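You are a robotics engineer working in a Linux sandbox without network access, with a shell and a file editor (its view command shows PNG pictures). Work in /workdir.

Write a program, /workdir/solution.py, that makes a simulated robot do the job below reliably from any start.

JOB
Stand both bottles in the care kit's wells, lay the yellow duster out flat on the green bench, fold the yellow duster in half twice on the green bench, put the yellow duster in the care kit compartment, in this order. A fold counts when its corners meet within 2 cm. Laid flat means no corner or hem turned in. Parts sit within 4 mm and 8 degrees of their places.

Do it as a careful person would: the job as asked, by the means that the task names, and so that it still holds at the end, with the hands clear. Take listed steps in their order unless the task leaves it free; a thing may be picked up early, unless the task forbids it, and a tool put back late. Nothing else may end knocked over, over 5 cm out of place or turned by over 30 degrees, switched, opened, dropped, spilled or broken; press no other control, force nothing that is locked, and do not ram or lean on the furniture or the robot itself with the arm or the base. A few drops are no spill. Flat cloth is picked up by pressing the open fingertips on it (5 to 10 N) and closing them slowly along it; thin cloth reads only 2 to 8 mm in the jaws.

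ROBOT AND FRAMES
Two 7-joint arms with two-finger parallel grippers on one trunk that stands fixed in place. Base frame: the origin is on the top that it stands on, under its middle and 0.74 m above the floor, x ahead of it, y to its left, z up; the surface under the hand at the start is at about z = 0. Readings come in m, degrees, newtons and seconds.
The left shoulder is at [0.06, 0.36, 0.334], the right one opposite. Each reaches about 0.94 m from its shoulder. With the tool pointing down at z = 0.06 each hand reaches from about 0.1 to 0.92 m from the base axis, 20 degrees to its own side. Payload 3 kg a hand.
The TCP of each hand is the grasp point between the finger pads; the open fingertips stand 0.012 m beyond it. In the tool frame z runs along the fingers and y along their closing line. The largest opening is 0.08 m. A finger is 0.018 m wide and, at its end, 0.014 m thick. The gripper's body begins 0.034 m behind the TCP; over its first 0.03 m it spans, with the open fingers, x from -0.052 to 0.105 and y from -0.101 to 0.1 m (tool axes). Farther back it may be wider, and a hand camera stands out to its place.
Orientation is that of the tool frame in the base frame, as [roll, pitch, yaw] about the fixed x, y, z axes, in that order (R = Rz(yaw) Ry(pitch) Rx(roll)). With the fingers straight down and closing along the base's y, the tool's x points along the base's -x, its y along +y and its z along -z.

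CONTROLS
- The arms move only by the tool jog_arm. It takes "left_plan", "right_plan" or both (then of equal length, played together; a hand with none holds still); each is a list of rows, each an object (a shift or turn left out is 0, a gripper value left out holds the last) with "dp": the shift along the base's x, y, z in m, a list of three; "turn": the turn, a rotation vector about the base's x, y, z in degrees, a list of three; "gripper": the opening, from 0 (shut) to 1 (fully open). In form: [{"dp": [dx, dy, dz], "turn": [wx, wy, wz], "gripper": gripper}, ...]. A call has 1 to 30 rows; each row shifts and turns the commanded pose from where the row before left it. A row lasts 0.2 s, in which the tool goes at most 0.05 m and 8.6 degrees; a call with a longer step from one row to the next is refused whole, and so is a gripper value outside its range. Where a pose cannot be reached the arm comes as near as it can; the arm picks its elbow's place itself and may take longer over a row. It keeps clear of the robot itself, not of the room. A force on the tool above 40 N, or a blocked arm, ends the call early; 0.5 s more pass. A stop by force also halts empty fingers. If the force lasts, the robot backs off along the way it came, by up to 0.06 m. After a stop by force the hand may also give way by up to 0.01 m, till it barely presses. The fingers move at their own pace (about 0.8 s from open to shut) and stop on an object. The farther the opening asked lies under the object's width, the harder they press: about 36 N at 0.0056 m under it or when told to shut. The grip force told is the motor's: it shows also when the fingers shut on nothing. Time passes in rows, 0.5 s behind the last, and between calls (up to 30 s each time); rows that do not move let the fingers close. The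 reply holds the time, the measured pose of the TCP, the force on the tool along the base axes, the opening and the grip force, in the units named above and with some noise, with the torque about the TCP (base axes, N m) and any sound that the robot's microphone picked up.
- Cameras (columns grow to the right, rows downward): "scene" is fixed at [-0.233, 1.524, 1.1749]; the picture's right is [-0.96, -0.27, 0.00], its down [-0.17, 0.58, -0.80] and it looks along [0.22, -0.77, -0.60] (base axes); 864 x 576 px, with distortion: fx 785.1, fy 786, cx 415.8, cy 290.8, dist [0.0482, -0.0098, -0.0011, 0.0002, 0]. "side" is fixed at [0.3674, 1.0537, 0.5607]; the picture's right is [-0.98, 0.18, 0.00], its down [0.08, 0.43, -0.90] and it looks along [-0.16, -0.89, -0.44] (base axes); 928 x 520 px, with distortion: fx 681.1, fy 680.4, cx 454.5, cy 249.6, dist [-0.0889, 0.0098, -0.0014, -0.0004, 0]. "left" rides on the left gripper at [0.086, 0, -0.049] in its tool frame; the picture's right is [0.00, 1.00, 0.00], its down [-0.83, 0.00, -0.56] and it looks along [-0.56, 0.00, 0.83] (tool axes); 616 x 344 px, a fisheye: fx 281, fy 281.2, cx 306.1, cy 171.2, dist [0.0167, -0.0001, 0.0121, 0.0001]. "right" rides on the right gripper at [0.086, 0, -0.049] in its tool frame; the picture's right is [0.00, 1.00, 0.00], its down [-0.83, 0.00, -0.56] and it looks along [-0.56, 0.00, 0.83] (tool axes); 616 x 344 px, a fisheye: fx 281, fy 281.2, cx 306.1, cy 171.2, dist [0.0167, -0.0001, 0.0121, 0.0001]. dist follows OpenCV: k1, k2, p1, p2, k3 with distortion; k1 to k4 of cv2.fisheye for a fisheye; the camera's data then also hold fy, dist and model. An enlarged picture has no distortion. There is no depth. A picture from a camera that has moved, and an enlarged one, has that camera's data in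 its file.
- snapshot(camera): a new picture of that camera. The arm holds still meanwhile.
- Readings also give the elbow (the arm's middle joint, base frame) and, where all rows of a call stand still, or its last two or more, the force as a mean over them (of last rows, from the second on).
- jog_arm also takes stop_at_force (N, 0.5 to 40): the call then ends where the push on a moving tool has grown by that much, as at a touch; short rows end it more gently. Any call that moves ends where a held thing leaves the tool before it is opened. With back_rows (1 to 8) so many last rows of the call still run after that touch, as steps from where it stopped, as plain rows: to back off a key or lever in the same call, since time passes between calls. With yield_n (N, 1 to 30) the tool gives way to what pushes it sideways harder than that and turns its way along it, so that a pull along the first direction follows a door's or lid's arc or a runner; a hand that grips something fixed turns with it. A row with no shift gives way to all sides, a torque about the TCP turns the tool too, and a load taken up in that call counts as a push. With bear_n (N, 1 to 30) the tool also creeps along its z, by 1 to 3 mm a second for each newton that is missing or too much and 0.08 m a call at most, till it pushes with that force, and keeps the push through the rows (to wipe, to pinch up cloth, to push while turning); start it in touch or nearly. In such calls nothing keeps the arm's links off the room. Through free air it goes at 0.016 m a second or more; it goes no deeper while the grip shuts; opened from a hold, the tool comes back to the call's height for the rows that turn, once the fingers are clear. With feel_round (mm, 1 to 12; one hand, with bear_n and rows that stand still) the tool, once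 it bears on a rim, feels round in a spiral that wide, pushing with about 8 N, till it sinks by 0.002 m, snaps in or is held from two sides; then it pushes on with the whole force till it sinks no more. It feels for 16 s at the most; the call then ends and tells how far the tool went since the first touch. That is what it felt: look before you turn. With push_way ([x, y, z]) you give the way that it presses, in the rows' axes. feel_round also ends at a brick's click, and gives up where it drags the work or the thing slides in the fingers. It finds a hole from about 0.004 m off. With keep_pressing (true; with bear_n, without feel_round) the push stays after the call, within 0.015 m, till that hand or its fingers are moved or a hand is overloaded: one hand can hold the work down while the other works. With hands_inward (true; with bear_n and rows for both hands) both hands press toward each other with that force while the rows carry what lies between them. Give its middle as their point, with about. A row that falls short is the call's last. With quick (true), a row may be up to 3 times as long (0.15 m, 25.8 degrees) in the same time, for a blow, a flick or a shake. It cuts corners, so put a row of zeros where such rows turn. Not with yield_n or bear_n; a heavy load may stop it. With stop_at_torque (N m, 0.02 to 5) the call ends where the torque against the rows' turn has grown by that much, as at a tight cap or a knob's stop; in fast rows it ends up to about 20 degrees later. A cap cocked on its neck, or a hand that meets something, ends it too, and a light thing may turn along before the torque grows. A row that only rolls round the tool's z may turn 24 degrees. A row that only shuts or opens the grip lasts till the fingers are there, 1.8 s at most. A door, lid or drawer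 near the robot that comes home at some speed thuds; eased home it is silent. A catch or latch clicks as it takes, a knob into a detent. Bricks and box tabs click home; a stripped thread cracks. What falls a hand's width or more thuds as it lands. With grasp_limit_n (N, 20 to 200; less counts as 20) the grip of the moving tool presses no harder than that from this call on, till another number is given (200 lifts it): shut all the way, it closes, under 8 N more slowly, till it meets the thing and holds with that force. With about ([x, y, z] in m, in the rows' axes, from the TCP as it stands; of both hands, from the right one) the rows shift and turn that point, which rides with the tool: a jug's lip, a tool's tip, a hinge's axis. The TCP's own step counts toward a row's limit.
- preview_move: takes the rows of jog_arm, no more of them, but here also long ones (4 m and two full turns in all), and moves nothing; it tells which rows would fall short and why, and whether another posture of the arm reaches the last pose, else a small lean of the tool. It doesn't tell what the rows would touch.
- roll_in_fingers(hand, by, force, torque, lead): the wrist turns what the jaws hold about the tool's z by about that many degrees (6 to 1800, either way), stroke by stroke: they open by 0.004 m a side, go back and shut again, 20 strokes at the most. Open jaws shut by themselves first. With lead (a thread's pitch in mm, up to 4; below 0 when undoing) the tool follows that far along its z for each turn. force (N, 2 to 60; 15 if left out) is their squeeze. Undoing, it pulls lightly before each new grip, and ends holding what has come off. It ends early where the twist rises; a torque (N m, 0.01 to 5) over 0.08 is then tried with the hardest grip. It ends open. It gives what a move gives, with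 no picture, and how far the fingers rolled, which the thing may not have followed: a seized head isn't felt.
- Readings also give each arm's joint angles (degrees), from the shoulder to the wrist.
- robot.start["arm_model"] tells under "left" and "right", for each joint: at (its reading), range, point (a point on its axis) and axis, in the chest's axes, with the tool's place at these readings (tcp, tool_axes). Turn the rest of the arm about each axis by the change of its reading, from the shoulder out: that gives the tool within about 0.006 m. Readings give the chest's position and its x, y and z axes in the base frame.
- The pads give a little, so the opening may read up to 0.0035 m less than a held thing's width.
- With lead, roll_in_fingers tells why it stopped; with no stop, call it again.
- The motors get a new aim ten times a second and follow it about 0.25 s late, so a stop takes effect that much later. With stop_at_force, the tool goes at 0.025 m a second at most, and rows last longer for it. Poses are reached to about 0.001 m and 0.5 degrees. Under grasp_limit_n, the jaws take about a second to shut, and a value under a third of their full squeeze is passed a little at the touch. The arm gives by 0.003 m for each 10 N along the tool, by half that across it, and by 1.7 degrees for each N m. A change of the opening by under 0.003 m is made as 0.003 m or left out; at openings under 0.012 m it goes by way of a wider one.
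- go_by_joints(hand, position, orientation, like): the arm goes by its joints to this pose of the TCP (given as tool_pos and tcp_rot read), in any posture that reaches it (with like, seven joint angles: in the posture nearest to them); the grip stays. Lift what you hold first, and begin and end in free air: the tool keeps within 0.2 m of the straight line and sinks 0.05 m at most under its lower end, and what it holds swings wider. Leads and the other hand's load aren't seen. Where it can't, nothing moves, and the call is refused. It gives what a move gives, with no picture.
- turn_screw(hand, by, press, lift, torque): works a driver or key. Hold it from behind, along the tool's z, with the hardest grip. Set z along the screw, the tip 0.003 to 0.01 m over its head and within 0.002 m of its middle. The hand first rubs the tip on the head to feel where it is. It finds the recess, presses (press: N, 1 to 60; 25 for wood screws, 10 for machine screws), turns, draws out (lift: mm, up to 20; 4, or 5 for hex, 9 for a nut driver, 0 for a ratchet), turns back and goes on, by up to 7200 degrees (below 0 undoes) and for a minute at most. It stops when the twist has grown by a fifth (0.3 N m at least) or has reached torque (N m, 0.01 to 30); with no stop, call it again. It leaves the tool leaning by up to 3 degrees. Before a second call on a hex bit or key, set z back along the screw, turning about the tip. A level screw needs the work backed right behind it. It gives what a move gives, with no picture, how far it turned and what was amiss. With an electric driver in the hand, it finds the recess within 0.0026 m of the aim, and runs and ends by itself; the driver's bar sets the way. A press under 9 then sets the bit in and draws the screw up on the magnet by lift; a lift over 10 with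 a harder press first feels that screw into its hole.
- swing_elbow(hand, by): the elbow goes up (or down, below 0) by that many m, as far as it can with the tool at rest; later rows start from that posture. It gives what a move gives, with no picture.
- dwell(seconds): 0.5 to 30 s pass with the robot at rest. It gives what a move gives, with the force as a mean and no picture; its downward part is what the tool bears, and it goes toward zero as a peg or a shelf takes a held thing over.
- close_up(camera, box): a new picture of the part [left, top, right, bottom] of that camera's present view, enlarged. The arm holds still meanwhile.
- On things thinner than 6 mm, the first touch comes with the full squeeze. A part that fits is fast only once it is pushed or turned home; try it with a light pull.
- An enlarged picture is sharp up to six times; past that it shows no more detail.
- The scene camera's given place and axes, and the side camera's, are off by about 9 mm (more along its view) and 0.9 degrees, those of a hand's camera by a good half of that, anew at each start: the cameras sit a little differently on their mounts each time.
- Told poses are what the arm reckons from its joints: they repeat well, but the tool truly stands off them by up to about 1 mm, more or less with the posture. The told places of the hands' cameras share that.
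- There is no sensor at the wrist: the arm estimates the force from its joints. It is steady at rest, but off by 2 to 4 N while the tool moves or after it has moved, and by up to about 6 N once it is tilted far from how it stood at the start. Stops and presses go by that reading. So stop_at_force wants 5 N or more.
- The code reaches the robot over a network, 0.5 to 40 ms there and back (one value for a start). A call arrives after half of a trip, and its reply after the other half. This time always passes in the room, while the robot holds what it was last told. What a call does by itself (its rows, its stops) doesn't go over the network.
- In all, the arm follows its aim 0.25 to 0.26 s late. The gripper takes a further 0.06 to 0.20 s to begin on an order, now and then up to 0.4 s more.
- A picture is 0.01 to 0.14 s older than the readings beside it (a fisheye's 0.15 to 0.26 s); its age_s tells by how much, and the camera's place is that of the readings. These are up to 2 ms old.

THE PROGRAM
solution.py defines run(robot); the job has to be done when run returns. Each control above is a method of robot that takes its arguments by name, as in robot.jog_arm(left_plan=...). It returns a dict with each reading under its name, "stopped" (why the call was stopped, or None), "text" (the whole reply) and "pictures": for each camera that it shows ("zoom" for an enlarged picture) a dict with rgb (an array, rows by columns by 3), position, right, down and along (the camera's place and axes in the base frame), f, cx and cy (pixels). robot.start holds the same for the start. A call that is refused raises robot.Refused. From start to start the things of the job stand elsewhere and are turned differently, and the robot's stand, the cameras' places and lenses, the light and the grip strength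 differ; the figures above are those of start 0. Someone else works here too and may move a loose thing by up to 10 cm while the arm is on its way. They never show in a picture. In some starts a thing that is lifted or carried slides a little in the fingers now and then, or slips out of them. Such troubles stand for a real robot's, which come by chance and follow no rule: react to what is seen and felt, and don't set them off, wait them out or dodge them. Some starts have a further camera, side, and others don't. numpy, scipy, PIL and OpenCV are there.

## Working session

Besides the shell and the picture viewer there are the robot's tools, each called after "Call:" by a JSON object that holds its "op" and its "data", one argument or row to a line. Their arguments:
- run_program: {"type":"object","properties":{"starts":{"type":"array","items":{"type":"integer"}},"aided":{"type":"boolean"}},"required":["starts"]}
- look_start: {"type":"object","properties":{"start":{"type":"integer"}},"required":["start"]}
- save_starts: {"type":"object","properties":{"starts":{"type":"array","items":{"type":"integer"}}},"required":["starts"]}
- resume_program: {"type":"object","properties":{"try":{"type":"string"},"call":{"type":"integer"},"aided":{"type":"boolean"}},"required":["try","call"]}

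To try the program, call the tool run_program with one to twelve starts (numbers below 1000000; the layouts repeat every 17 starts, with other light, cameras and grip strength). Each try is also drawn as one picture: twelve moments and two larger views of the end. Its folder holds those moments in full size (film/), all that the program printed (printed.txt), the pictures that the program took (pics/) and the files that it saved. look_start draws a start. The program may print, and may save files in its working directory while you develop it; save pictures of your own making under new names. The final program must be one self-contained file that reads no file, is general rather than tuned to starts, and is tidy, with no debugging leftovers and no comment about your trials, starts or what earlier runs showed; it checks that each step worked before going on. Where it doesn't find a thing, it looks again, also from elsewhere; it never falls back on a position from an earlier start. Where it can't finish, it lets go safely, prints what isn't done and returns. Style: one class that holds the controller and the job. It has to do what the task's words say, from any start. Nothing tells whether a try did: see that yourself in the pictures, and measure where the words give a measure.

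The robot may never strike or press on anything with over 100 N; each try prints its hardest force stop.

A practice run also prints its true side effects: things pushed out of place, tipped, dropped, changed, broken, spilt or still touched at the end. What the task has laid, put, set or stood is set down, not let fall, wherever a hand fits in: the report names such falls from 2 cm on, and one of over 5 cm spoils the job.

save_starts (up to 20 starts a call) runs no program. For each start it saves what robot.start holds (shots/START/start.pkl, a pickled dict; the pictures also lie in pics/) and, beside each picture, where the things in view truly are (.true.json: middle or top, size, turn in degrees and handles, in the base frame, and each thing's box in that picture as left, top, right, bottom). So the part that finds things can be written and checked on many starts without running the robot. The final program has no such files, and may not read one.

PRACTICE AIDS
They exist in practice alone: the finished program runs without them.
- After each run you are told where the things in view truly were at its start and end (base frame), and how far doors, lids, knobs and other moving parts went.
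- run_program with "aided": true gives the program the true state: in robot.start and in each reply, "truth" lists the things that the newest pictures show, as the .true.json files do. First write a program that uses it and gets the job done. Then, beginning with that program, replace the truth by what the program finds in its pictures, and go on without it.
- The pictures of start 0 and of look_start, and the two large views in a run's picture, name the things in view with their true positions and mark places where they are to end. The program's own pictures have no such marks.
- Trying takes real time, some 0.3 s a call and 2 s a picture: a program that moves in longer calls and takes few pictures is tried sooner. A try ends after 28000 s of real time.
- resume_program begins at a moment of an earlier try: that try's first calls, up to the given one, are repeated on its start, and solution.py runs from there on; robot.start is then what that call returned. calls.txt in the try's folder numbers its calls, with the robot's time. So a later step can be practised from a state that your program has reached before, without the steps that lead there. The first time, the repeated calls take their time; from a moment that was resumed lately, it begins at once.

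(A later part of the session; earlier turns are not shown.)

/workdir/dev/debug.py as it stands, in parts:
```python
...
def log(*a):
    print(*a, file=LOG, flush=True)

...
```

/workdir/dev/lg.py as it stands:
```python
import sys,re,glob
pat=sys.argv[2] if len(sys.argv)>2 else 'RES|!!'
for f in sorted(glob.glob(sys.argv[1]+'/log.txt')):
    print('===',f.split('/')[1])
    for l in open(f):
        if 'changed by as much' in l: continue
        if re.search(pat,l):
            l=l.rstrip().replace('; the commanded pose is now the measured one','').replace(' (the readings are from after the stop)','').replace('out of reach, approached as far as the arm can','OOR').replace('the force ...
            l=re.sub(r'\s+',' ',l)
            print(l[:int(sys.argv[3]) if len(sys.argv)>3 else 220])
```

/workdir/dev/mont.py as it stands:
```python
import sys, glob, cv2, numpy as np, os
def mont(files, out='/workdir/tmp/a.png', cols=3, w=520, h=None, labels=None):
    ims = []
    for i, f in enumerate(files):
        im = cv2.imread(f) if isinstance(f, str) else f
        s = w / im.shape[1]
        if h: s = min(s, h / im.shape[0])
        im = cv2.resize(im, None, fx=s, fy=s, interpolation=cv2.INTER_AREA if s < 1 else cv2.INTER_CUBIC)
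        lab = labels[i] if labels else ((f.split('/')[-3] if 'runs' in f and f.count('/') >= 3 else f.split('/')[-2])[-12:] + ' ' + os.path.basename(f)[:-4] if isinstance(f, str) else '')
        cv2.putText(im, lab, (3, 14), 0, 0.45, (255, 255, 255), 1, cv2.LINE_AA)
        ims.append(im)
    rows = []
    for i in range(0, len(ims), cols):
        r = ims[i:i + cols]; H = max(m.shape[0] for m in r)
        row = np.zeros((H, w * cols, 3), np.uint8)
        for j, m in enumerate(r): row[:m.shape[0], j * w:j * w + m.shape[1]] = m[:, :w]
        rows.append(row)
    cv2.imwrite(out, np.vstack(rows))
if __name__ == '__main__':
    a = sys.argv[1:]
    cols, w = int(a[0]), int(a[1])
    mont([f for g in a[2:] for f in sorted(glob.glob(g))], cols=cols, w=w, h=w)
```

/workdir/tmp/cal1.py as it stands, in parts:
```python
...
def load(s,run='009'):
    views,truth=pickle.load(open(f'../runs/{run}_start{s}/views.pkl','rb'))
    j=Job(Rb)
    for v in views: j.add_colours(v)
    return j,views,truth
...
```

```bash
cd /workdir; python3 dev/lg.py 'runs/068_start*' 'RESULT|IRON|entry|trouble|overhang' 170 | cut -c1-170
```

```text
=== 068_start0
RES trouble the yellow oil bottle is not to be seen standing
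RES IRON 1 [ 0.542 -0.123 0.011] 0 0 [0.548, -0.127, 0.008]
RES IRON 1 [ 0.542 -0.123 0.011] 0.003 1 [0.549, -0.126, 0.008]
RES IRON 1 [ 0.542 -0.123 0.011] 0.006 10 [0.55, -0.127, 0.008]
RES IRON 1 [ 0.489 -0.15 0.008] 0 0 [0.488, -0.149, 0.008]
RES IRON 1 [ 0.489 -0.15 0.008] 0.003 1 [0.488, -0.15, 0.008]
RES IRON 1 [ 0.489 -0.15 0.008] 0.006 10 [0.488, -0.15, 0.008]
=== 068_start1
RES RESULT F1 d01 d23 d12 d30 d02 d13 [ 66. 4. 286. 304. 307. 284.] [0.16 0.32] 0.95
RES RESULT F1 d01 d23 d12 d30 d02 d13 [316. 299. 21. 39. 335. 281.] [0.165 0.334] 0.93
=== 068_start10
RES IRON 3 [ 0.223 -0.06 0.01 ] 0 0 [0.216, -0.064, 0.007]
RES IRON 3 [ 0.223 -0.06 0.01 ] 0.003 1 [0.216, -0.064, 0.007]
RES IRON 3 [ 0.223 -0.06 0.01 ] 0.006 10 [0.216, -0.064, 0.007]
RES RESULT F1 d01 d23 d12 d30 d02 d13 [ 26. 13. 300. 314. 321. 294.] [0.161 0.324] 0.97
RES RESULT F2 d01 d23 d12 d30 d02 d13 [154. 13. 215. 73. 82. 212.] [0.167 0.189] 0.86
RES RESULT F2 d01 d23 d12 d30 d02 d13 [211. 11. 209. 16. 6. 209.] [0.162 0.187] 0.88
RES RESULT F2 d01 d23 d12 d30 d02 d13 [212. 9. 209. 12. 5. 210.] [0.161 0.189] 0.87
RES RESULT F2 d01 d23 d12 d30 d02 d13 [209. 11. 198. 33. 23. 196.] [0.173 0.183] 0.84
RES RESULT F2 d01 d23 d12 d30 d02 d13 [208. 10. 198. 31. 22. 197.] [0.174 0.181] 0.84
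RES RESULT F2 d01 d23 d12 d30 d02 d13 [201. 11. 191. 32. 23. 189.] [0.175 0.176] 0.85
RES RESULT F2 d01 d23 d12 d30 d02 d13 [199. 10. 192. 31. 22. 189.] [0.174 0.174] 0.85
=== 068_start11
=== 068_start14
RES RESULT F1 d01 d23 d12 d30 d02 d13 [ 24. 33. 306. 304. 318. 294.] [0.176 0.321] 0.97
RES RESULT F2 d01 d23 d12 d30 d02 d13 [20. 33. 51. 52. 64. 50.] [0.159 0.178] 0.97
RES RESULT F2 d01 d23 d12 d30 d02 d13 [24. 30. 13. 9. 33. 19.] [0.163 0.176] 0.96
RES RESULT F2 d01 d23 d12 d30 d02 d13 [25. 30. 16. 8. 34. 19.] [0.163 0.177] 0.96
RES RESULT F2 d01 d23 d12 d30 d02 d13 [26. 32. 16. 9. 34. 20.] [0.164 0.177] 0.96
RES RESULT F2 d01 d23 d12 d30 d02 d13 [26. 31. 16. 9. 34. 20.] [0.163 0.177] 0.96
RES RESULT F2 d01 d23 d12 d30 d02 d13 [27. 31. 16. 9. 33. 21.] [0.163 0.177] 0.96
RES RESULT F2 d01 d23 d12 d30 d02 d13 [26. 32. 16. 8. 34. 21.] [0.164 0.177] 0.96
=== 068_start15
RES RESULT F1 d01 d23 d12 d30 d02 d13 [ 12. 8. 312. 317. 319. 310.] [0.162 0.324] 0.98
RES RESULT F2 d01 d23 d12 d30 d02 d13 [12. 5. 77. 80. 85. 73.] [0.156 0.168] 0.93
RES RESULT F2 d01 d23 d12 d30 d02 d13 [ 7. 23. 1. 26. 6. 22.] [0.166 0.171] 0.91
RES RESULT F2 d01 d23 d12 d30 d02 d13 [ 6. 18. 28. 16. 25. 15.] [0.166 0.173] 0.93
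RES RESULT F2 d01 d23 d12 d30 d02 d13 [ 6. 16. 28. 16. 25. 16.] [0.166 0.172] 0.94
RES RESULT F2 d01 d23 d12 d30 d02 d13 [ 5. 13. 28. 17. 25. 18.] [0.165 0.172] 0.94
RES RESULT F2 d01 d23 d12 d30 d02 d13 [ 6. 12. 28. 18. 25. 19.] [0.164 0.17 ] 0.95
RES RESULT F2 d01 d23 d12 d30 d02 d13 [ 6. 10. 28. 17. 25. 19.] [0.163 0.171] 0.96
=== 068_start2
=== 068_start3
RES IRON 3 [ 0.563 -0.134 0.007] 0 0 [0.564, -0.136, 0.006]
RES IRON 3 [ 0.563 -0.134 0.007] 0.003 1 [0.563, -0.136, 0.006]
RES IRON 3 [ 0.563 -0.134 0.007] 0.006 10 [0.564, -0.136, 0.006]
RES RESULT F1 d01 d23 d12 d30 d02 d13 [ 40. 21. 301. 300. 314. 285.] [0.159 0.32 ] 0.94
RES IRON 3 [0.502 0.17 0.018] 0 0 [0.505, 0.184, 0.001]
=== 068_start4
RES RESULT F1 d01 d23 d12 d30 d02 d13 [ 9. 4. 312. 315. 318. 310.] [0.162 0.322] 0.96
RES RESULT F2 d01 d23 d12 d30 d02 d13 [ 9. 168. 67. 225. 73. 224.] [0.171 0.202] 0.82
RES RESULT F2 d01 d23 d12 d30 d02 d13 [ 7. 225. 17. 221. 10. 221.] [0.161 0.198] 0.87
RES RESULT F2 d01 d23 d12 d30 d02 d13 [ 8. 228. 14. 223. 9. 223.] [0.162 0.201] 0.85
RES RESULT F2 d01 d23 d12 d30 d02 d13 [ 7. 227. 22. 222. 15. 222.] [0.161 0.199] 0.86
RES RESULT F2 d01 d23 d12 d30 d02 d13 [ 7. 227. 20. 222. 13. 223.] [0.161 0.201] 0.85
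RES RESULT F2 d01 d23 d12 d30 d02 d13 [ 7. 230. 25. 224. 18. 225.] [0.163 0.2 ] 0.84
RES RESULT F2 d01 d23 d12 d30 d02 d13 [ 7. 229. 22. 224. 15. 225.] [0.162 0.198] 0.85
=== 068_start7
=== 068_start8
RES IRON 3 [ 0.19 -0.11 0.01] 0 0 [0.186, -0.112, 0.007]
RES IRON 3 [ 0.19 -0.11 0.01] 0.003 1 [0.185, -0.112, 0.006]
RES IRON 3 [ 0.19 -0.11 0.01] 0.006 10 [0.185, -0.111, 0.006]
RES RESULT F1 d01 d23 d12 d30 d02 d13 [312. 315. 3. 8. 314. 313.] [0.163 0.323] 0.95
RES RESULT F2 d01 d23 d12 d30 d02 d13 [70. 49. 22. 8. 50. 70.] [0.159 0.163] 0.96
RES RESULT F2 d01 d23 d12 d30 d02 d13 [ 9. 12. 12. 7. 11. 12.] [0.164 0.167] 0.95
RES RESULT F2 d01 d23 d12 d30 d02 d13 [ 8. 13. 9. 7. 12. 7.] [0.163 0.166] 0.95
RES overhang 0.271 0.379
RES entry -90 26.5 10.5 [('right', [[-60.0, 10.0, 0.0], [-60.0, 20.0, 0.0], [-60.0, 45.0, 0.0]], ([ 0.35 , -0.589]))]
RES trouble the folded duster cannot be slid to the kit
=== 068_start9
RES IRON 1 [0.553 0.123 0.016] 0 0 [0.564, 0.128, 0.005]
RES IRON 1 [0.553 0.123 0.016] 0.003 1 [0.554, 0.152, 0.003]
RES IRON 1 [0.581 0.188 0.007] 0 0 [0.581, 0.188, 0.007]
RES IRON 1 [0.581 0.188 0.007] 0.003 1 [0.58, 0.188, 0.007]
RES IRON 1 [0.581 0.188 0.007] 0.006 10 [0.58, 0.188, 0.007]
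RES RESULT F1 d01 d23 d12 d30 d02 d13 [314. 315. 17. 35. 297. 332.] [0.169 0.331] 0.91
RES RESULT F2 d01 d23 d12 d30 d02 d13 [152. 85. 87. 35. 68. 158.] [0.161 0.17 ] 0.93
RES RESULT F2 d01 d23 d12 d30 d02 d13 [101. 72. 57. 37. 49. 110.] [0.162 0.17 ] 0.9
RES RESULT F2 d01 d23 d12 d30 d02 d13 [67. 56. 42. 37. 33. 80.] [0.163 0.171] 0.92
RES RESULT F2 d01 d23 d12 d30 d02 d13 [63. 45. 43. 39. 22. 81.] [0.162 0.171] 0.92
RES RESULT F2 d01 d23 d12 d30 d02 d13 [64. 44. 45. 38. 21. 81.] [0.163 0.17 ] 0.91
RES RESULT F2 d01 d23 d12 d30 d02 d13 [62. 44. 45. 42. 19. 82.] [0.161 0.172] 0.53
RES RESULT F2 d01 d23 d12 d30 d02 d13 [60. 43. 45. 41. 18. 78.] [0.154 0.163] 0.52
```

```bash
cd /workdir; ls runs/068_start0; cat runs/068_start0/printed.txt | tail -30; ls -la shots/0 shots/0/pics; python3 -c "
import json,glob
for f in glob.glob('shots/0/pics/*scene*.true.json'):
    for t in json.load(open(f)):
        print(t)
"
```

```text
c12_curl.pkl
c14_curl.pkl
calls.txt
film
film.png
log.txt
n01.jpg
n01.pkl
n02.jpg
n02.pkl
n03.jpg
n03.pkl
n04.jpg
n04.pkl
n05.jpg
n05.pkl
n06.jpg
n06.pkl
n07.jpg
n07.pkl
n08.jpg
n08.pkl
n09.jpg
n09.pkl
n10.jpg
n10.pkl
n11.jpg
n11.pkl
n12.jpg
n12.pkl
n13.jpg
n13.pkl
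n14.jpg
n14.pkl
n15.jpg
n15.pkl
n16.jpg
n16.pkl
n17.jpg
n17.pkl
n18.jpg
n18.pkl
pics
printed.txt
solution.py
shots/0:
total 4132
drwxr-xr-x  3 agent agent    4096 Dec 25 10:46 .
drwxr-xr-x 22 agent agent    4096 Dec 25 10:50 ..
drwxr-xr-x  2 agent agent    4096 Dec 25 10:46 pics
-rw-r--r--  1 agent agent 4217536 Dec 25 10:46 start.pkl

shots/0/pics:
total 1824
drwxr-xr-x 2 agent agent   4096 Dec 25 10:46 .
drwxr-xr-x 3 agent agent   4096 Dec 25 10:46 ..
-rw-r--r-- 1 agent agent    272 Jan  1  1970 000_left.json
-rw-r--r-- 1 agent agent 221619 Jan  1  1970 000_left.png
-rw-r--r-- 1 agent agent   1624 Jan  1  1970 000_left.true.json
-rw-r--r-- 1 agent agent    271 Jan  1  1970 000_right.json
-rw-r--r-- 1 agent agent 215867 Jan  1  1970 000_right.png
-rw-r--r-- 1 agent agent   1602 Jan  1  1970 000_right.true.json
-rw-r--r-- 1 agent agent    276 Jan  1  1970 000_scene.json
-rw-r--r-- 1 agent agent 640902 Jan  1  1970 000_scene.png
-rw-r--r-- 1 agent agent   1631 Jan  1  1970 000_scene.true.json
-rw-r--r-- 1 agent agent    277 Jan  1  1970 000_side.json
-rw-r--r-- 1 agent agent 738750 Jan  1  1970 000_side.png
-rw-r--r-- 1 agent agent   1629 Jan  1  1970 000_side.true.json
time_s
things
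```

```bash
cd /workdir; cat shots/0/pics/000_scene.true.json; echo; cat runs/068_start8/printed.txt | tail -30; tail -5 runs/068_start8/calls.txt
```

```text
{"time_s": 0.0, "things": [{"name": "wooden care kit", "centre": [0.361, -0.444, 0.015], "size": [0.27, 0.21, 0.03], "yaw": 8.0, "tilt": 0, "foot_top_z": [0.0, 0.03], "box": [351, 173, 401, 220]}, {"name": "white polish bottle", "centre": [0.601, -0.467, 0.057], "size": [0.04, 0.04, 0.113], "yaw": -153.0, "tilt": 0, "foot_top_z": [0.0, 0.113], "box": [323, 152, 338, 190]}, {"name": "yellow oil bottle", "centre": [0.651, -0.308, 0.049], "size": [0.03, 0.03, 0.098], "yaw": -116.0, "tilt": 0, "foot_top_z": [0.0, 0.098], "box": [288, 179, 301, 212]}, {"name": "yellow duster", "centre": [0.328, 0.271, 0.024], "corners": [[0.257, 0.263, 0.016], [0.348, 0.193, 0.023], [0.395, 0.231, 0.014], [0.287, 0.371, 0.001]], "top_z": 0.067, "own_corners": [[0.287, 0.256, 0.001], [0.364, 0.195, 0.001], [0.307, 0.247, 0.004], [0.271, 0.355, 0.001]], "lies_open": 0.15, "box": [303, 318, 358, 388]}, {"name": "green bench", "top": [0.338, -0.09, 0.0], "size": [1.18, 0.785], "yaw": 90.0}, {"name": "care kit compartment", "top": [0.33, -0.448, 0.005], "size": [0.196, 0.2], "yaw": 8.0}, {"name": "small enamel tin", "centre": [0.675, 0.3, 0.036], "size": [0.074, 0.074, 0.072], "yaw": -120.0, "tilt": 0, "foot_top_z": [0.0, 0.072], "box": [163, 302, 200, 345]}, {"name": "hand brush", "centre": [0.67, -0.11, 0.039], "size": [0.284, 0.036, 0.078], "yaw": -86.0, "tilt": 0, "foot_top_z": [0.0, 0.078], "handles": [[0.664, -0.025, 0.063]], "box": [235, 200, 282, 252]}, {"name": "wood stain tin", "centre": [0.66, 0.41, 0.059], "size": [0.108, 0.108, 0.118], "yaw": -80.0, "tilt": 0, "foot_top_z": [0.0, 0.118], "box": [128, 310, 190, 383]}]}
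beginning anew: the folded duster cannot be slid to the kit
470 877.1 s go_by_joints
471 879.9 s go_by_joints
472 881.0 s jog_arm
473 884.2 s go_by_joints
474 885.2 s jog_arm
```

```bash
cd /workdir; python3 dev/mont.py 6 320 'runs/068_start2/n*.jpg'; cp tmp/a.png tmp/b.png; python3 dev/mont.py 6 320 'runs/068_start3/n*.jpg'
```

```text
(no output)
```

View /workdir/tmp/b.png

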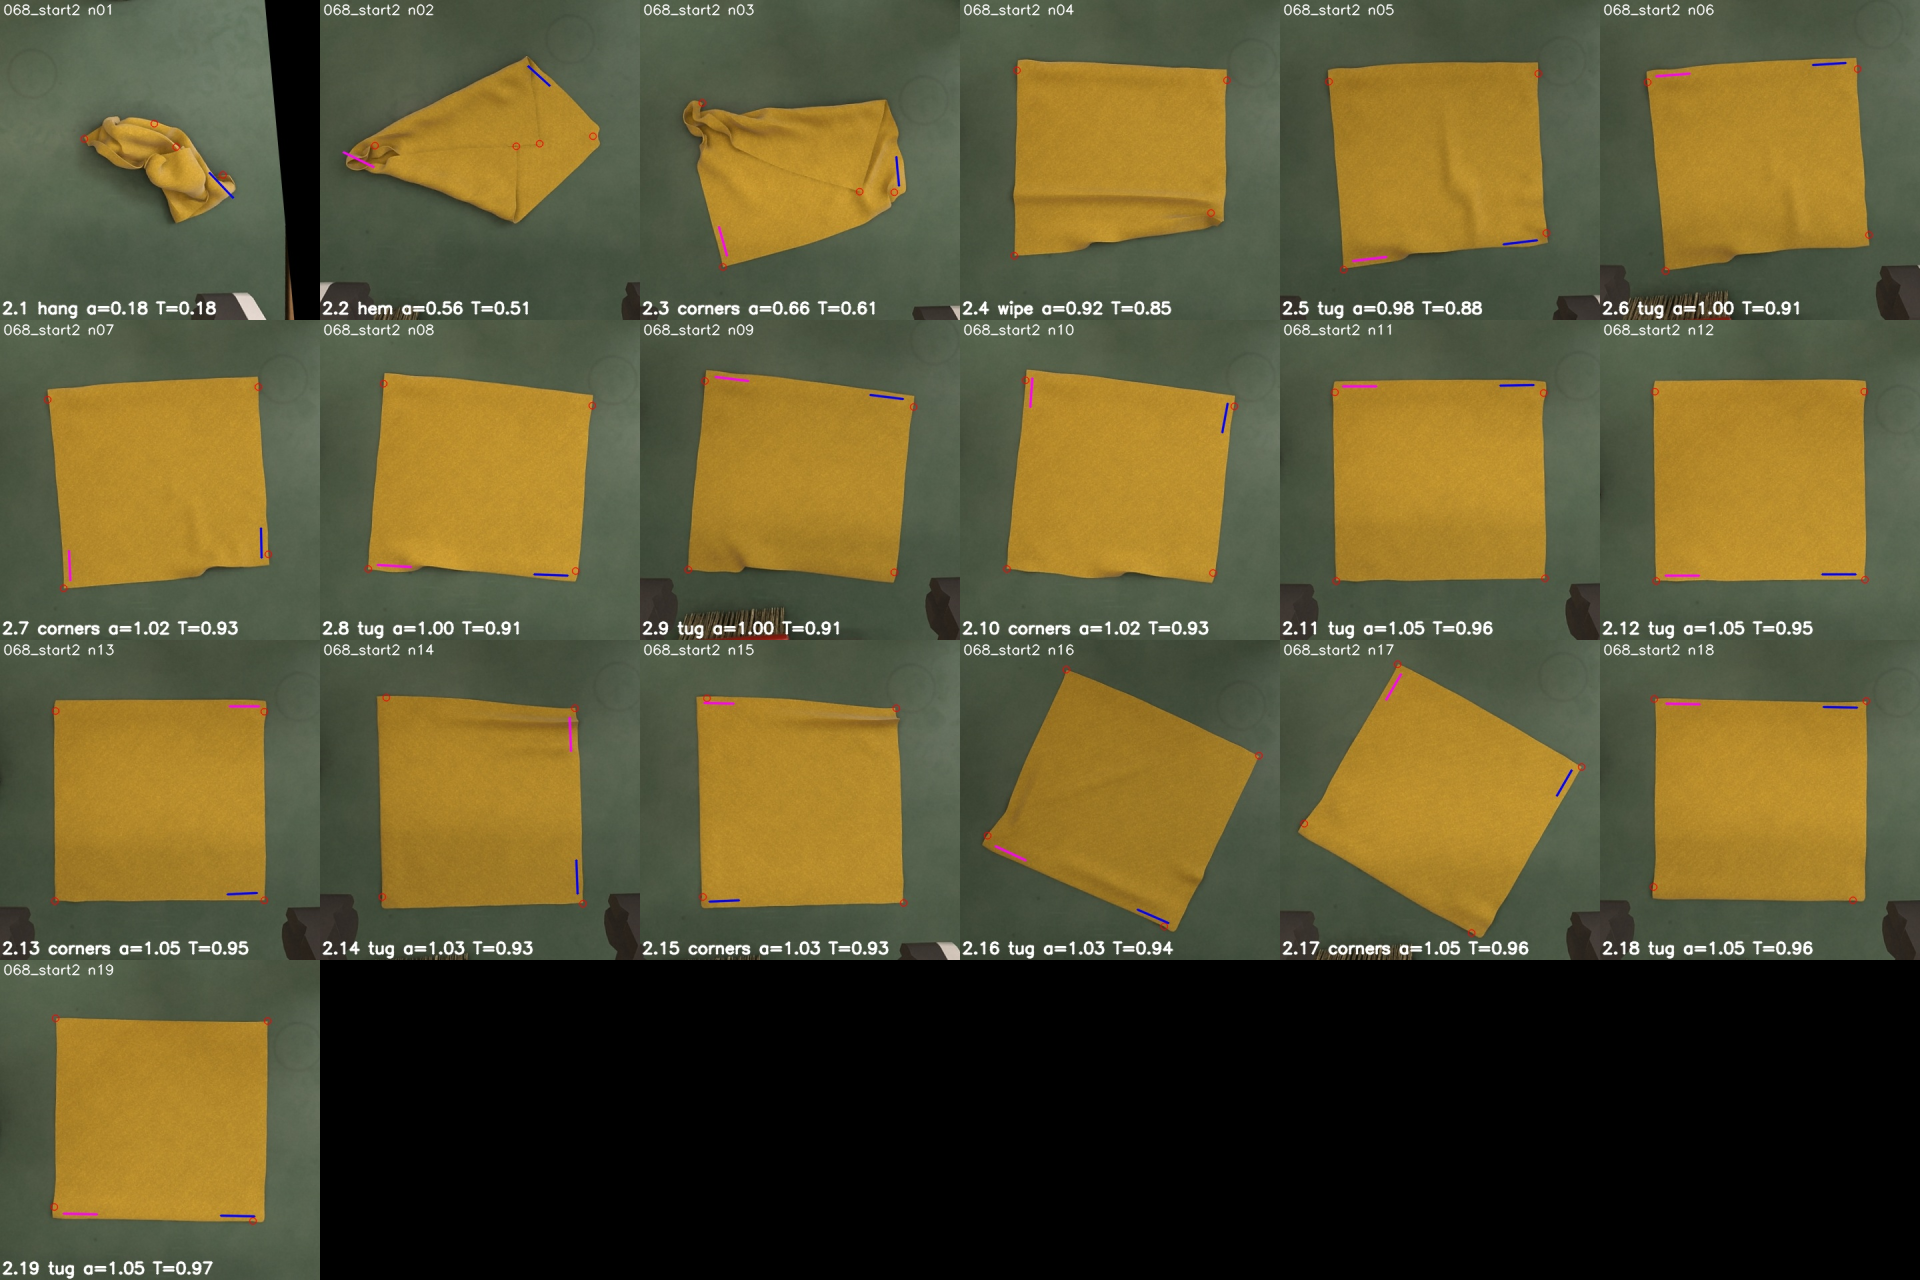

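View /workdir/tmp/a.png

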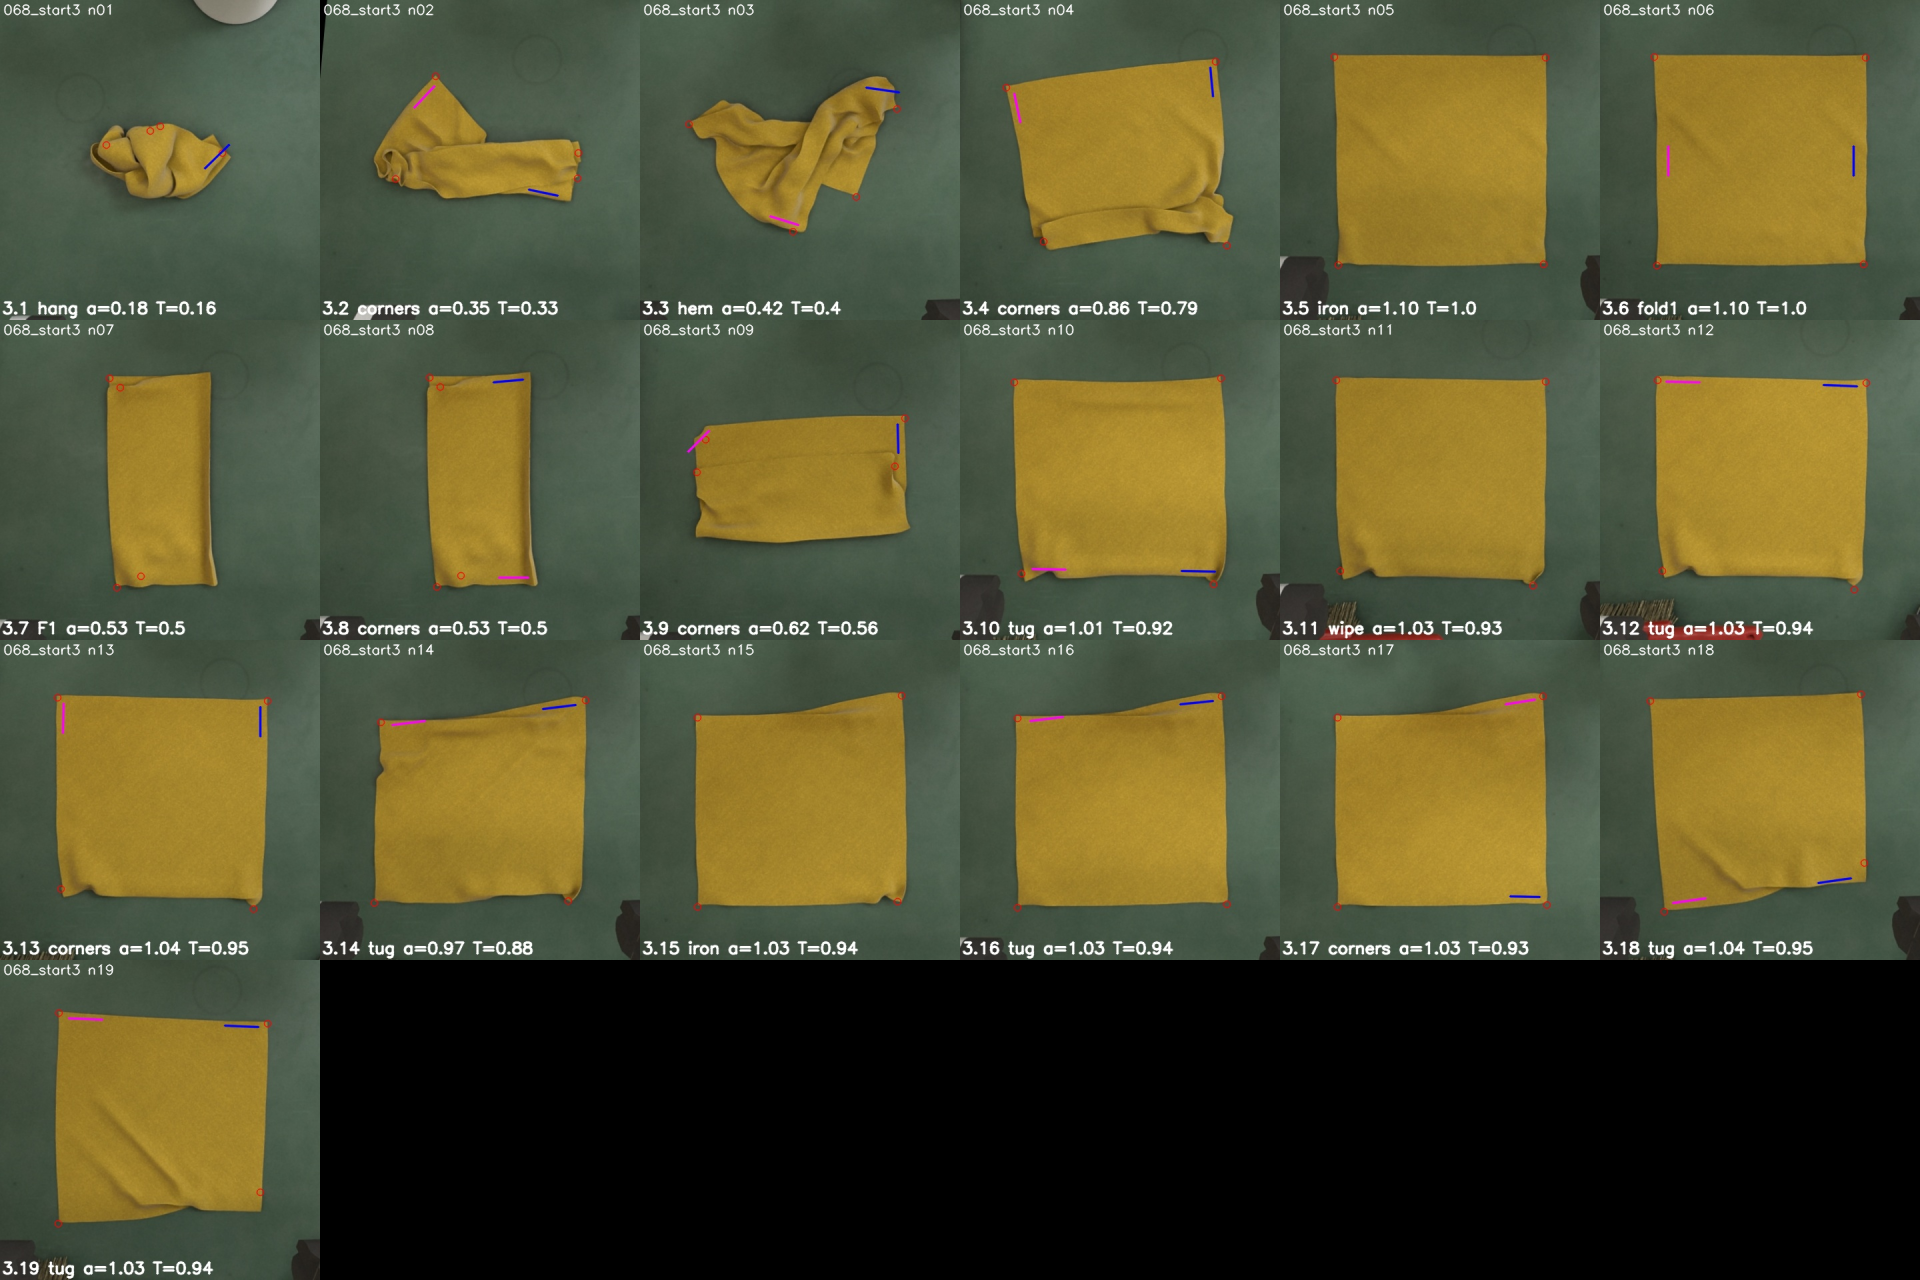

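```bash
cd /workdir; cat > tmp/zs.py <<'E'
import sys,glob,pickle,numpy as np,re
np.set_printoptions(precision=0,suppress=True,linewidth=200)
for d in sorted(glob.glob('/workdir/runs/'+sys.argv[1]),key=lambda s:int(s.split('start')[1])):
    notes={int(m[1]):m[2] for m in re.finditer(r'RES note (\d+) (\w+)',open(d+'/log.txt').read())}
    print(d)
    for f in sorted(glob.glob(d+'/n*.pkl')):
        T=pickle.load(open(f,'rb'))['truth']; n=int(f[-6:-4])
        if T['lies_open']<0.7: continue
        C=np.array(T['own_corners'])*1000
        print('  ',n,notes.get(n),T['lies_open'],'top',T['top_z'],'z',C[:,2],'sides',np.linalg.norm(C-np.roll(C,-1,0),axis=1),'diag',np.linalg.norm(C[:2]-C[2:],axis=1), 'face', int(np.sign(np.cross(C[1]-C[0],C[3]-C[0])[2])))
E
python3 tmp/zs.py '068_start*'
```

```text
/workdir/runs/068_start0
   6 wipe 0.81 top 0.024 z [4. 1. 1. 1.] sides [271. 262. 304. 203.] diag [377. 359.] face -1
   7 flip 0.82 top 0.024 z [4. 1. 1. 1.] sides [275. 266. 304. 202.] diag [377. 365.] face -1
   8 corners 0.78 top 0.02 z [7. 2. 2. 5.] sides [294. 209. 315. 231.] diag [401. 347.] face 1
   9 wipe 0.94 top 0.015 z [1. 1. 1. 4.] sides [294. 287. 306. 306.] diag [437. 405.] face 1
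   10 flip 0.96 top 0.015 z [1. 1. 1. 4.] sides [297. 291. 306. 307.] diag [437. 412.] face 1
   11 corners 0.76 top 0.028 z [3. 2. 4. 1.] sides [273. 214. 311. 182.] diag [379. 323.] face -1
   12 iron 0.89 top 0.019 z [ 6. 11.  1.  1.] sides [309. 289. 307. 255.] diag [437. 383.] face -1
   13 tug 0.89 top 0.019 z [6. 8. 1. 1.] sides [313. 297. 307. 255.] diag [437. 391.] face -1
   14 iron 0.95 top 0.015 z [6. 8. 5. 1.] sides [313. 314. 301. 283.] diag [442. 414.] face -1
   15 tug 0.95 top 0.015 z [6. 8. 6. 1.] sides [313. 314. 302. 283.] diag [443. 413.] face -1
   16 corners 0.96 top 0.015 z [6. 8. 4. 1.] sides [315. 316. 302. 284.] diag [442. 418.] face -1
   17 tug 0.94 top 0.016 z [2. 8. 1. 1.] sides [312. 306. 310. 285.] diag [449. 407.] face -1
   18 tug 0.97 top 0.016 z [2. 8. 1. 1.] sides [313. 315. 311. 286.] diag [449. 416.] face -1
/workdir/runs/068_start1
   4 tug 0.94 top 0.016 z [1. 1. 1. 1.] sides [307. 315. 274. 311.] diag [423. 431.] face 1
   5 fold1 1.0 top 0.006 z [1. 1. 1. 1.] sides [316. 315. 310. 312.] diag [443. 443.] face 1
   9 fold1 0.95 top 0.016 z [1. 1. 1. 1.] sides [312. 314. 274. 314.] diag [445. 413.] face -1
/workdir/runs/068_start2
   4 wipe 0.85 top 0.025 z [1. 1. 1. 1.] sides [200. 302. 278. 315.] diag [413. 361.] face -1
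   5 tug 0.88 top 0.016 z [1. 1. 1. 1.] sides [239. 309. 283. 314.] diag [414. 397.] face -1
   6 tug 0.91 top 0.016 z [1. 1. 1. 1.] sides [250. 310. 284. 316.] diag [418. 403.] face -1
   7 corners 0.93 top 0.015 z [1. 1. 1. 1.] sides [251. 311. 284. 317.] diag [420. 404.] face -1
   8 tug 0.91 top 0.016 z [1. 1. 1. 1.] sides [249. 311. 279. 315.] diag [416. 402.] face -1
   9 tug 0.91 top 0.016 z [1. 1. 1. 1.] sides [250. 309. 284. 315.] diag [417. 404.] face -1
   10 corners 0.93 top 0.016 z [1. 1. 1. 1.] sides [252. 309. 284. 315.] diag [419. 403.] face -1
   11 tug 0.96 top 0.006 z [1. 1. 1. 1.] sides [278. 313. 283. 313.] diag [420. 421.] face -1
   12 tug 0.95 top 0.005 z [1. 1. 1. 1.] sides [282. 313. 284. 314.] diag [422. 423.] face -1
   13 corners 0.95 top 0.005 z [1. 1. 1. 1.] sides [283. 314. 285. 313.] diag [423. 423.] face -1
   14 tug 0.93 top 0.017 z [1. 1. 1. 1.] sides [283. 293. 301. 299.] diag [427. 404.] face -1
   15 corners 0.93 top 0.017 z [1. 1. 1. 1.] sides [284. 292. 301. 298.] diag [426. 405.] face -1
   16 tug 0.94 top 0.011 z [1. 1. 1. 1.] sides [276. 316. 293. 298.] diag [424. 412.] face -1
   17 corners 0.96 top 0.008 z [1. 1. 1. 1.] sides [277. 316. 299. 300.] diag [425. 418.] face -1
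   18 tug 0.96 top 0.005 z [1. 1. 1. 1.] sides [282. 318. 300. 300.] diag [424. 424.] face -1
   19 tug 0.97 top 0.005 z [1. 1. 1. 1.] sides [283. 318. 301. 299.] diag [425. 424.] face -1
/workdir/runs/068_start3
   4 corners 0.79 top 0.025 z [1. 4. 1. 1.] sides [277. 316. 238. 275.] diag [407. 373.] face 1
   5 iron 1.0 top 0.008 z [8. 4. 1. 7.] sides [310. 317. 312. 308.] diag [442. 440.] face 1
   6 fold1 1.0 top 0.008 z [8. 4. 1. 6.] sides [310. 317. 313. 310.] diag [442. 442.] face 1
   10 tug 0.92 top 0.023 z [1. 1. 1. 6.] sides [287. 310. 309. 288.] diag [419. 426.] face -1
   11 wipe 0.93 top 0.016 z [1. 1. 1. 5.] sides [286. 314. 307. 290.] diag [419. 427.] face -1
   12 tug 0.94 top 0.018 z [1. 1. 1. 1.] sides [286. 313. 311. 289.] diag [416. 431.] face -1
   13 corners 0.95 top 0.018 z [1. 1. 1. 1.] sides [287. 315. 313. 291.] diag [419. 432.] face -1
   14 tug 0.88 top 0.016 z [ 1.  1.  1. 12.] sides [271. 309. 302. 291.] diag [439. 388.] face -1
   15 iron 0.94 top 0.018 z [ 1.  1.  1. 18.] sides [284. 308. 310. 301.] diag [441. 408.] face -1
   16 tug 0.94 top 0.016 z [1. 1. 1. 1.] sides [284. 308. 312. 314.] diag [441. 420.] face -1
   17 corners 0.93 top 0.016 z [1. 1. 1. 1.] sides [284. 310. 313. 314.] diag [441. 421.] face -1
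   18 tug 0.95 top 0.019 z [1. 1. 1. 1.] sides [309. 317. 316. 253.] diag [403. 440.] face -1
   19 tug 0.94 top 0.016 z [1. 1. 1. 1.] sides [307. 316. 313. 253.] diag [404. 434.] face -1
/workdir/runs/068_start4
   11 tug 0.92 top 0.019 z [1. 1. 2. 1.] sides [311. 258. 317. 313.] diag [420. 428.] face 1
   12 fold1 1.0 top 0.011 z [1. 1. 1. 1.] sides [312. 308. 316. 315.] diag [443. 441.] face 1
/workdir/runs/068_start7
   5 tug 0.88 top 0.021 z [ 1.  1. 10.  1.] sides [295. 297. 236. 286.] diag [392. 395.] face 1
   6 wipe 0.98 top 0.015 z [1. 1. 8. 1.] sides [317. 308. 283. 285.] diag [434. 408.] face 1
   7 flip 0.99 top 0.008 z [1. 1. 8. 1.] sides [317. 308. 288. 297.] diag [434. 421.] face 1
   8 wipe 0.75 top 0.021 z [1. 1. 2. 2.] sides [299. 155. 274. 204.] diag [349. 325.] face -1
   9 frame 0.76 top 0.021 z [1. 1. 2. 2.] sides [300. 166. 273. 205.] diag [348. 333.] face -1
   10 wipe 0.85 top 0.015 z [1. 1. 3. 3.] sides [301. 212. 297. 232.] diag [384. 361.] face -1
   11 flip 0.85 top 0.015 z [1. 1. 3. 3.] sides [301. 212. 297. 232.] diag [383. 362.] face -1
   12 wipe 0.79 top 0.025 z [1. 2. 1. 1.] sides [291. 203. 296. 206.] diag [382. 332.] face 1
   13 frame 0.79 top 0.025 z [1. 2. 1. 1.] sides [291. 202. 295. 209.] diag [382. 333.] face 1
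   14 wipe 0.86 top 0.015 z [3. 2. 1. 1.] sides [297. 205. 298. 244.] diag [408. 333.] face 1
   15 flip 0.85 top 0.015 z [3. 2. 1. 1.] sides [296. 205. 297. 244.] diag [407. 333.] face 1
   16 wipe 0.77 top 0.025 z [1. 1. 3. 2.] sides [301. 175. 279. 193.] diag [360. 326.] face -1
   17 frame 0.77 top 0.026 z [1. 1. 3. 2.] sides [302. 175. 280. 194.] diag [360. 328.] face -1
   19 hang 0.72 top 0.029 z [1. 1. 2. 9.] sides [282. 288. 274. 199.] diag [419. 303.] face -1
/workdir/runs/068_start8
   3 frame 0.74 top 0.02 z [14.  4.  1. 13.] sides [148. 220. 258. 280.] diag [309. 323.] face -1
   4 corners 0.8 top 0.021 z [ 3. 17.  1.  1.] sides [287. 227. 309. 219.] diag [372. 371.] face -1
   5 tug 0.88 top 0.016 z [1. 1. 1. 1.] sides [295. 242. 314. 313.] diag [402. 418.] face -1
   6 wipe 0.92 top 0.016 z [1. 1. 1. 1.] sides [294. 253. 303. 318.] diag [405. 418.] face -1
   7 wipe 0.92 top 0.016 z [1. 1. 1. 1.] sides [294. 253. 308. 318.] diag [405. 422.] face -1
   8 tug 0.93 top 0.016 z [1. 1. 1. 1.] sides [314. 254. 308. 318.] diag [405. 437.] face -1
   9 corners 0.92 top 0.016 z [1. 1. 1. 1.] sides [316. 256. 304. 319.] diag [405. 437.] face -1
   10 wipe 0.92 top 0.014 z [1. 1. 1. 1.] sides [318. 272. 275. 261.] diag [418. 376.] face -1
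   11 flip 0.94 top 0.014 z [1. 1. 1. 1.] sides [317. 273. 275. 264.] diag [416. 382.] face -1
   12 wipe 0.79 top 0.029 z [2. 1. 6. 2.] sides [207. 301. 206. 287.] diag [387. 330.] face 1
   13 corners 0.79 top 0.029 z [2. 1. 6. 2.] sides [207. 301. 207. 287.] diag [386. 331.] face 1
   14 wipe 0.95 top 0.015 z [1. 1. 1. 1.] sides [298. 290. 313. 306.] diag [439. 414.] face 1
   15 flip 0.98 top 0.012 z [1. 1. 1. 1.] sides [299. 295. 312. 306.] diag [441. 417.] face 1
   16 iron 0.85 top 0.015 z [ 1.  8.  3. 10.] sides [224. 309. 243. 309.] diag [399. 374.] face -1
   17 corners 0.86 top 0.015 z [1. 8. 3. 6.] sides [224. 309. 247. 310.] diag [399. 378.] face -1
   18 tug 0.96 top 0.015 z [1. 6. 1. 5.] sides [292. 308. 313. 312.] diag [442. 424.] face -1
   19 fold1 0.98 top 0.006 z [1. 6. 1. 5.] sides [308. 312. 315. 311.] diag [443. 438.] face -1
/workdir/runs/068_start9
   7 iron 0.81 top 0.022 z [ 1. 16.  1.  1.] sides [284. 264. 310. 267.] diag [417. 379.] face -1
   8 wipe 0.95 top 0.014 z [1. 2. 1. 1.] sides [276. 277. 318. 283.] diag [420. 394.] face -1
   9 iron 0.95 top 0.012 z [1. 7. 1. 1.] sides [303. 312. 318. 283.] diag [420. 439.] face -1
   10 fold1 0.95 top 0.012 z [1. 7. 1. 1.] sides [302. 312. 318. 282.] diag [419. 438.] face -1
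/workdir/runs/068_start10
   8 tug 0.84 top 0.028 z [ 3.  1. 21.  1.] sides [304. 304. 250. 266.] diag [416. 374.] face 1
   9 tug 0.9 top 0.025 z [5. 1. 1. 1.] sides [309. 311. 286. 262.] diag [431. 392.] face 1
   10 corners 0.91 top 0.024 z [5. 1. 1. 1.] sides [314. 315. 286. 264.] diag [433. 398.] face 1
   11 tug 0.92 top 0.016 z [3. 1. 2. 1.] sides [308. 284. 293. 287.] diag [436. 392.] face 1
   12 iron 1.0 top 0.011 z [ 3.  1.  1. 10.] sides [309. 316. 304. 308.] diag [446. 428.] face 1
   13 fold1 1.0 top 0.01 z [3. 1. 1. 7.] sides [308. 316. 310. 312.] diag [445. 436.] face 1
/workdir/runs/068_start11
   10 wipe 0.85 top 0.017 z [1. 1. 1. 2.] sides [298. 267. 276. 300.] diag [427. 378.] face -1
   11 frame 0.9 top 0.016 z [1. 1. 1. 2.] sides [287. 282. 275. 311.] diag [433. 382.] face -1
   12 wipe 0.89 top 0.017 z [1. 1. 4. 3.] sides [269. 299. 285. 306.] diag [422. 398.] face -1
   13 flip 0.89 top 0.017 z [1. 1. 4. 3.] sides [269. 299. 286. 306.] diag [423. 398.] face -1
   14 corners 0.73 top 0.026 z [1. 2. 1. 1.] sides [164. 291. 202. 313.] diag [380. 322.] face 1
   15 corners 0.93 top 0.007 z [1. 6. 1. 1.] sides [278. 306. 279. 311.] diag [421. 410.] face 1
   16 tug 0.9 top 0.017 z [1. 6. 1. 1.] sides [238. 312. 281. 314.] diag [397. 415.] face 1
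   17 tug 0.96 top 0.007 z [1. 6. 1. 1.] sides [283. 309. 280. 314.] diag [422. 417.] face 1
   18 corners 0.96 top 0.006 z [1. 6. 1. 1.] sides [283. 308. 281. 313.] diag [422. 417.] face 1
   19 wipe 0.9 top 0.02 z [1. 6. 1. 1.] sides [279. 307. 281. 254.] diag [413. 376.] face 1
/workdir/runs/068_start14
   4 wipe 0.74 top 0.032 z [ 1. 13.  1.  1.] sides [222. 268. 215. 247.] diag [362. 310.] face -1
   5 wipe 0.77 top 0.031 z [ 1. 12.  1.  1.] sides [226. 272. 215. 256.] diag [370. 315.] face -1
   6 flip 0.84 top 0.017 z [1. 4. 1. 1.] sides [254. 309. 195. 281.] diag [369. 369.] face -1
   12 fold1 0.91 top 0.022 z [4. 1. 1. 4.] sides [284. 267. 292. 302.] diag [397. 413.] face -1
/workdir/runs/068_start15
   14 corners 0.72 top 0.032 z [1. 1. 1. 2.] sides [308. 124. 269. 273.] diag [341. 342.] face 1
   15 wipe 0.81 top 0.03 z [1. 1. 1. 1.] sides [266. 239. 277. 279.] diag [380. 370.] face 1
   16 wipe 0.85 top 0.018 z [1. 1. 1. 1.] sides [266. 287. 310. 282.] diag [433. 373.] face 1
   17 corners 0.92 top 0.016 z [2. 1. 1. 3.] sides [272. 303. 309. 314.] diag [436. 411.] face 1
   18 fold1 0.98 top 0.01 z [1. 6. 1. 1.] sides [307. 306. 310. 315.] diag [447. 428.] face 1
```

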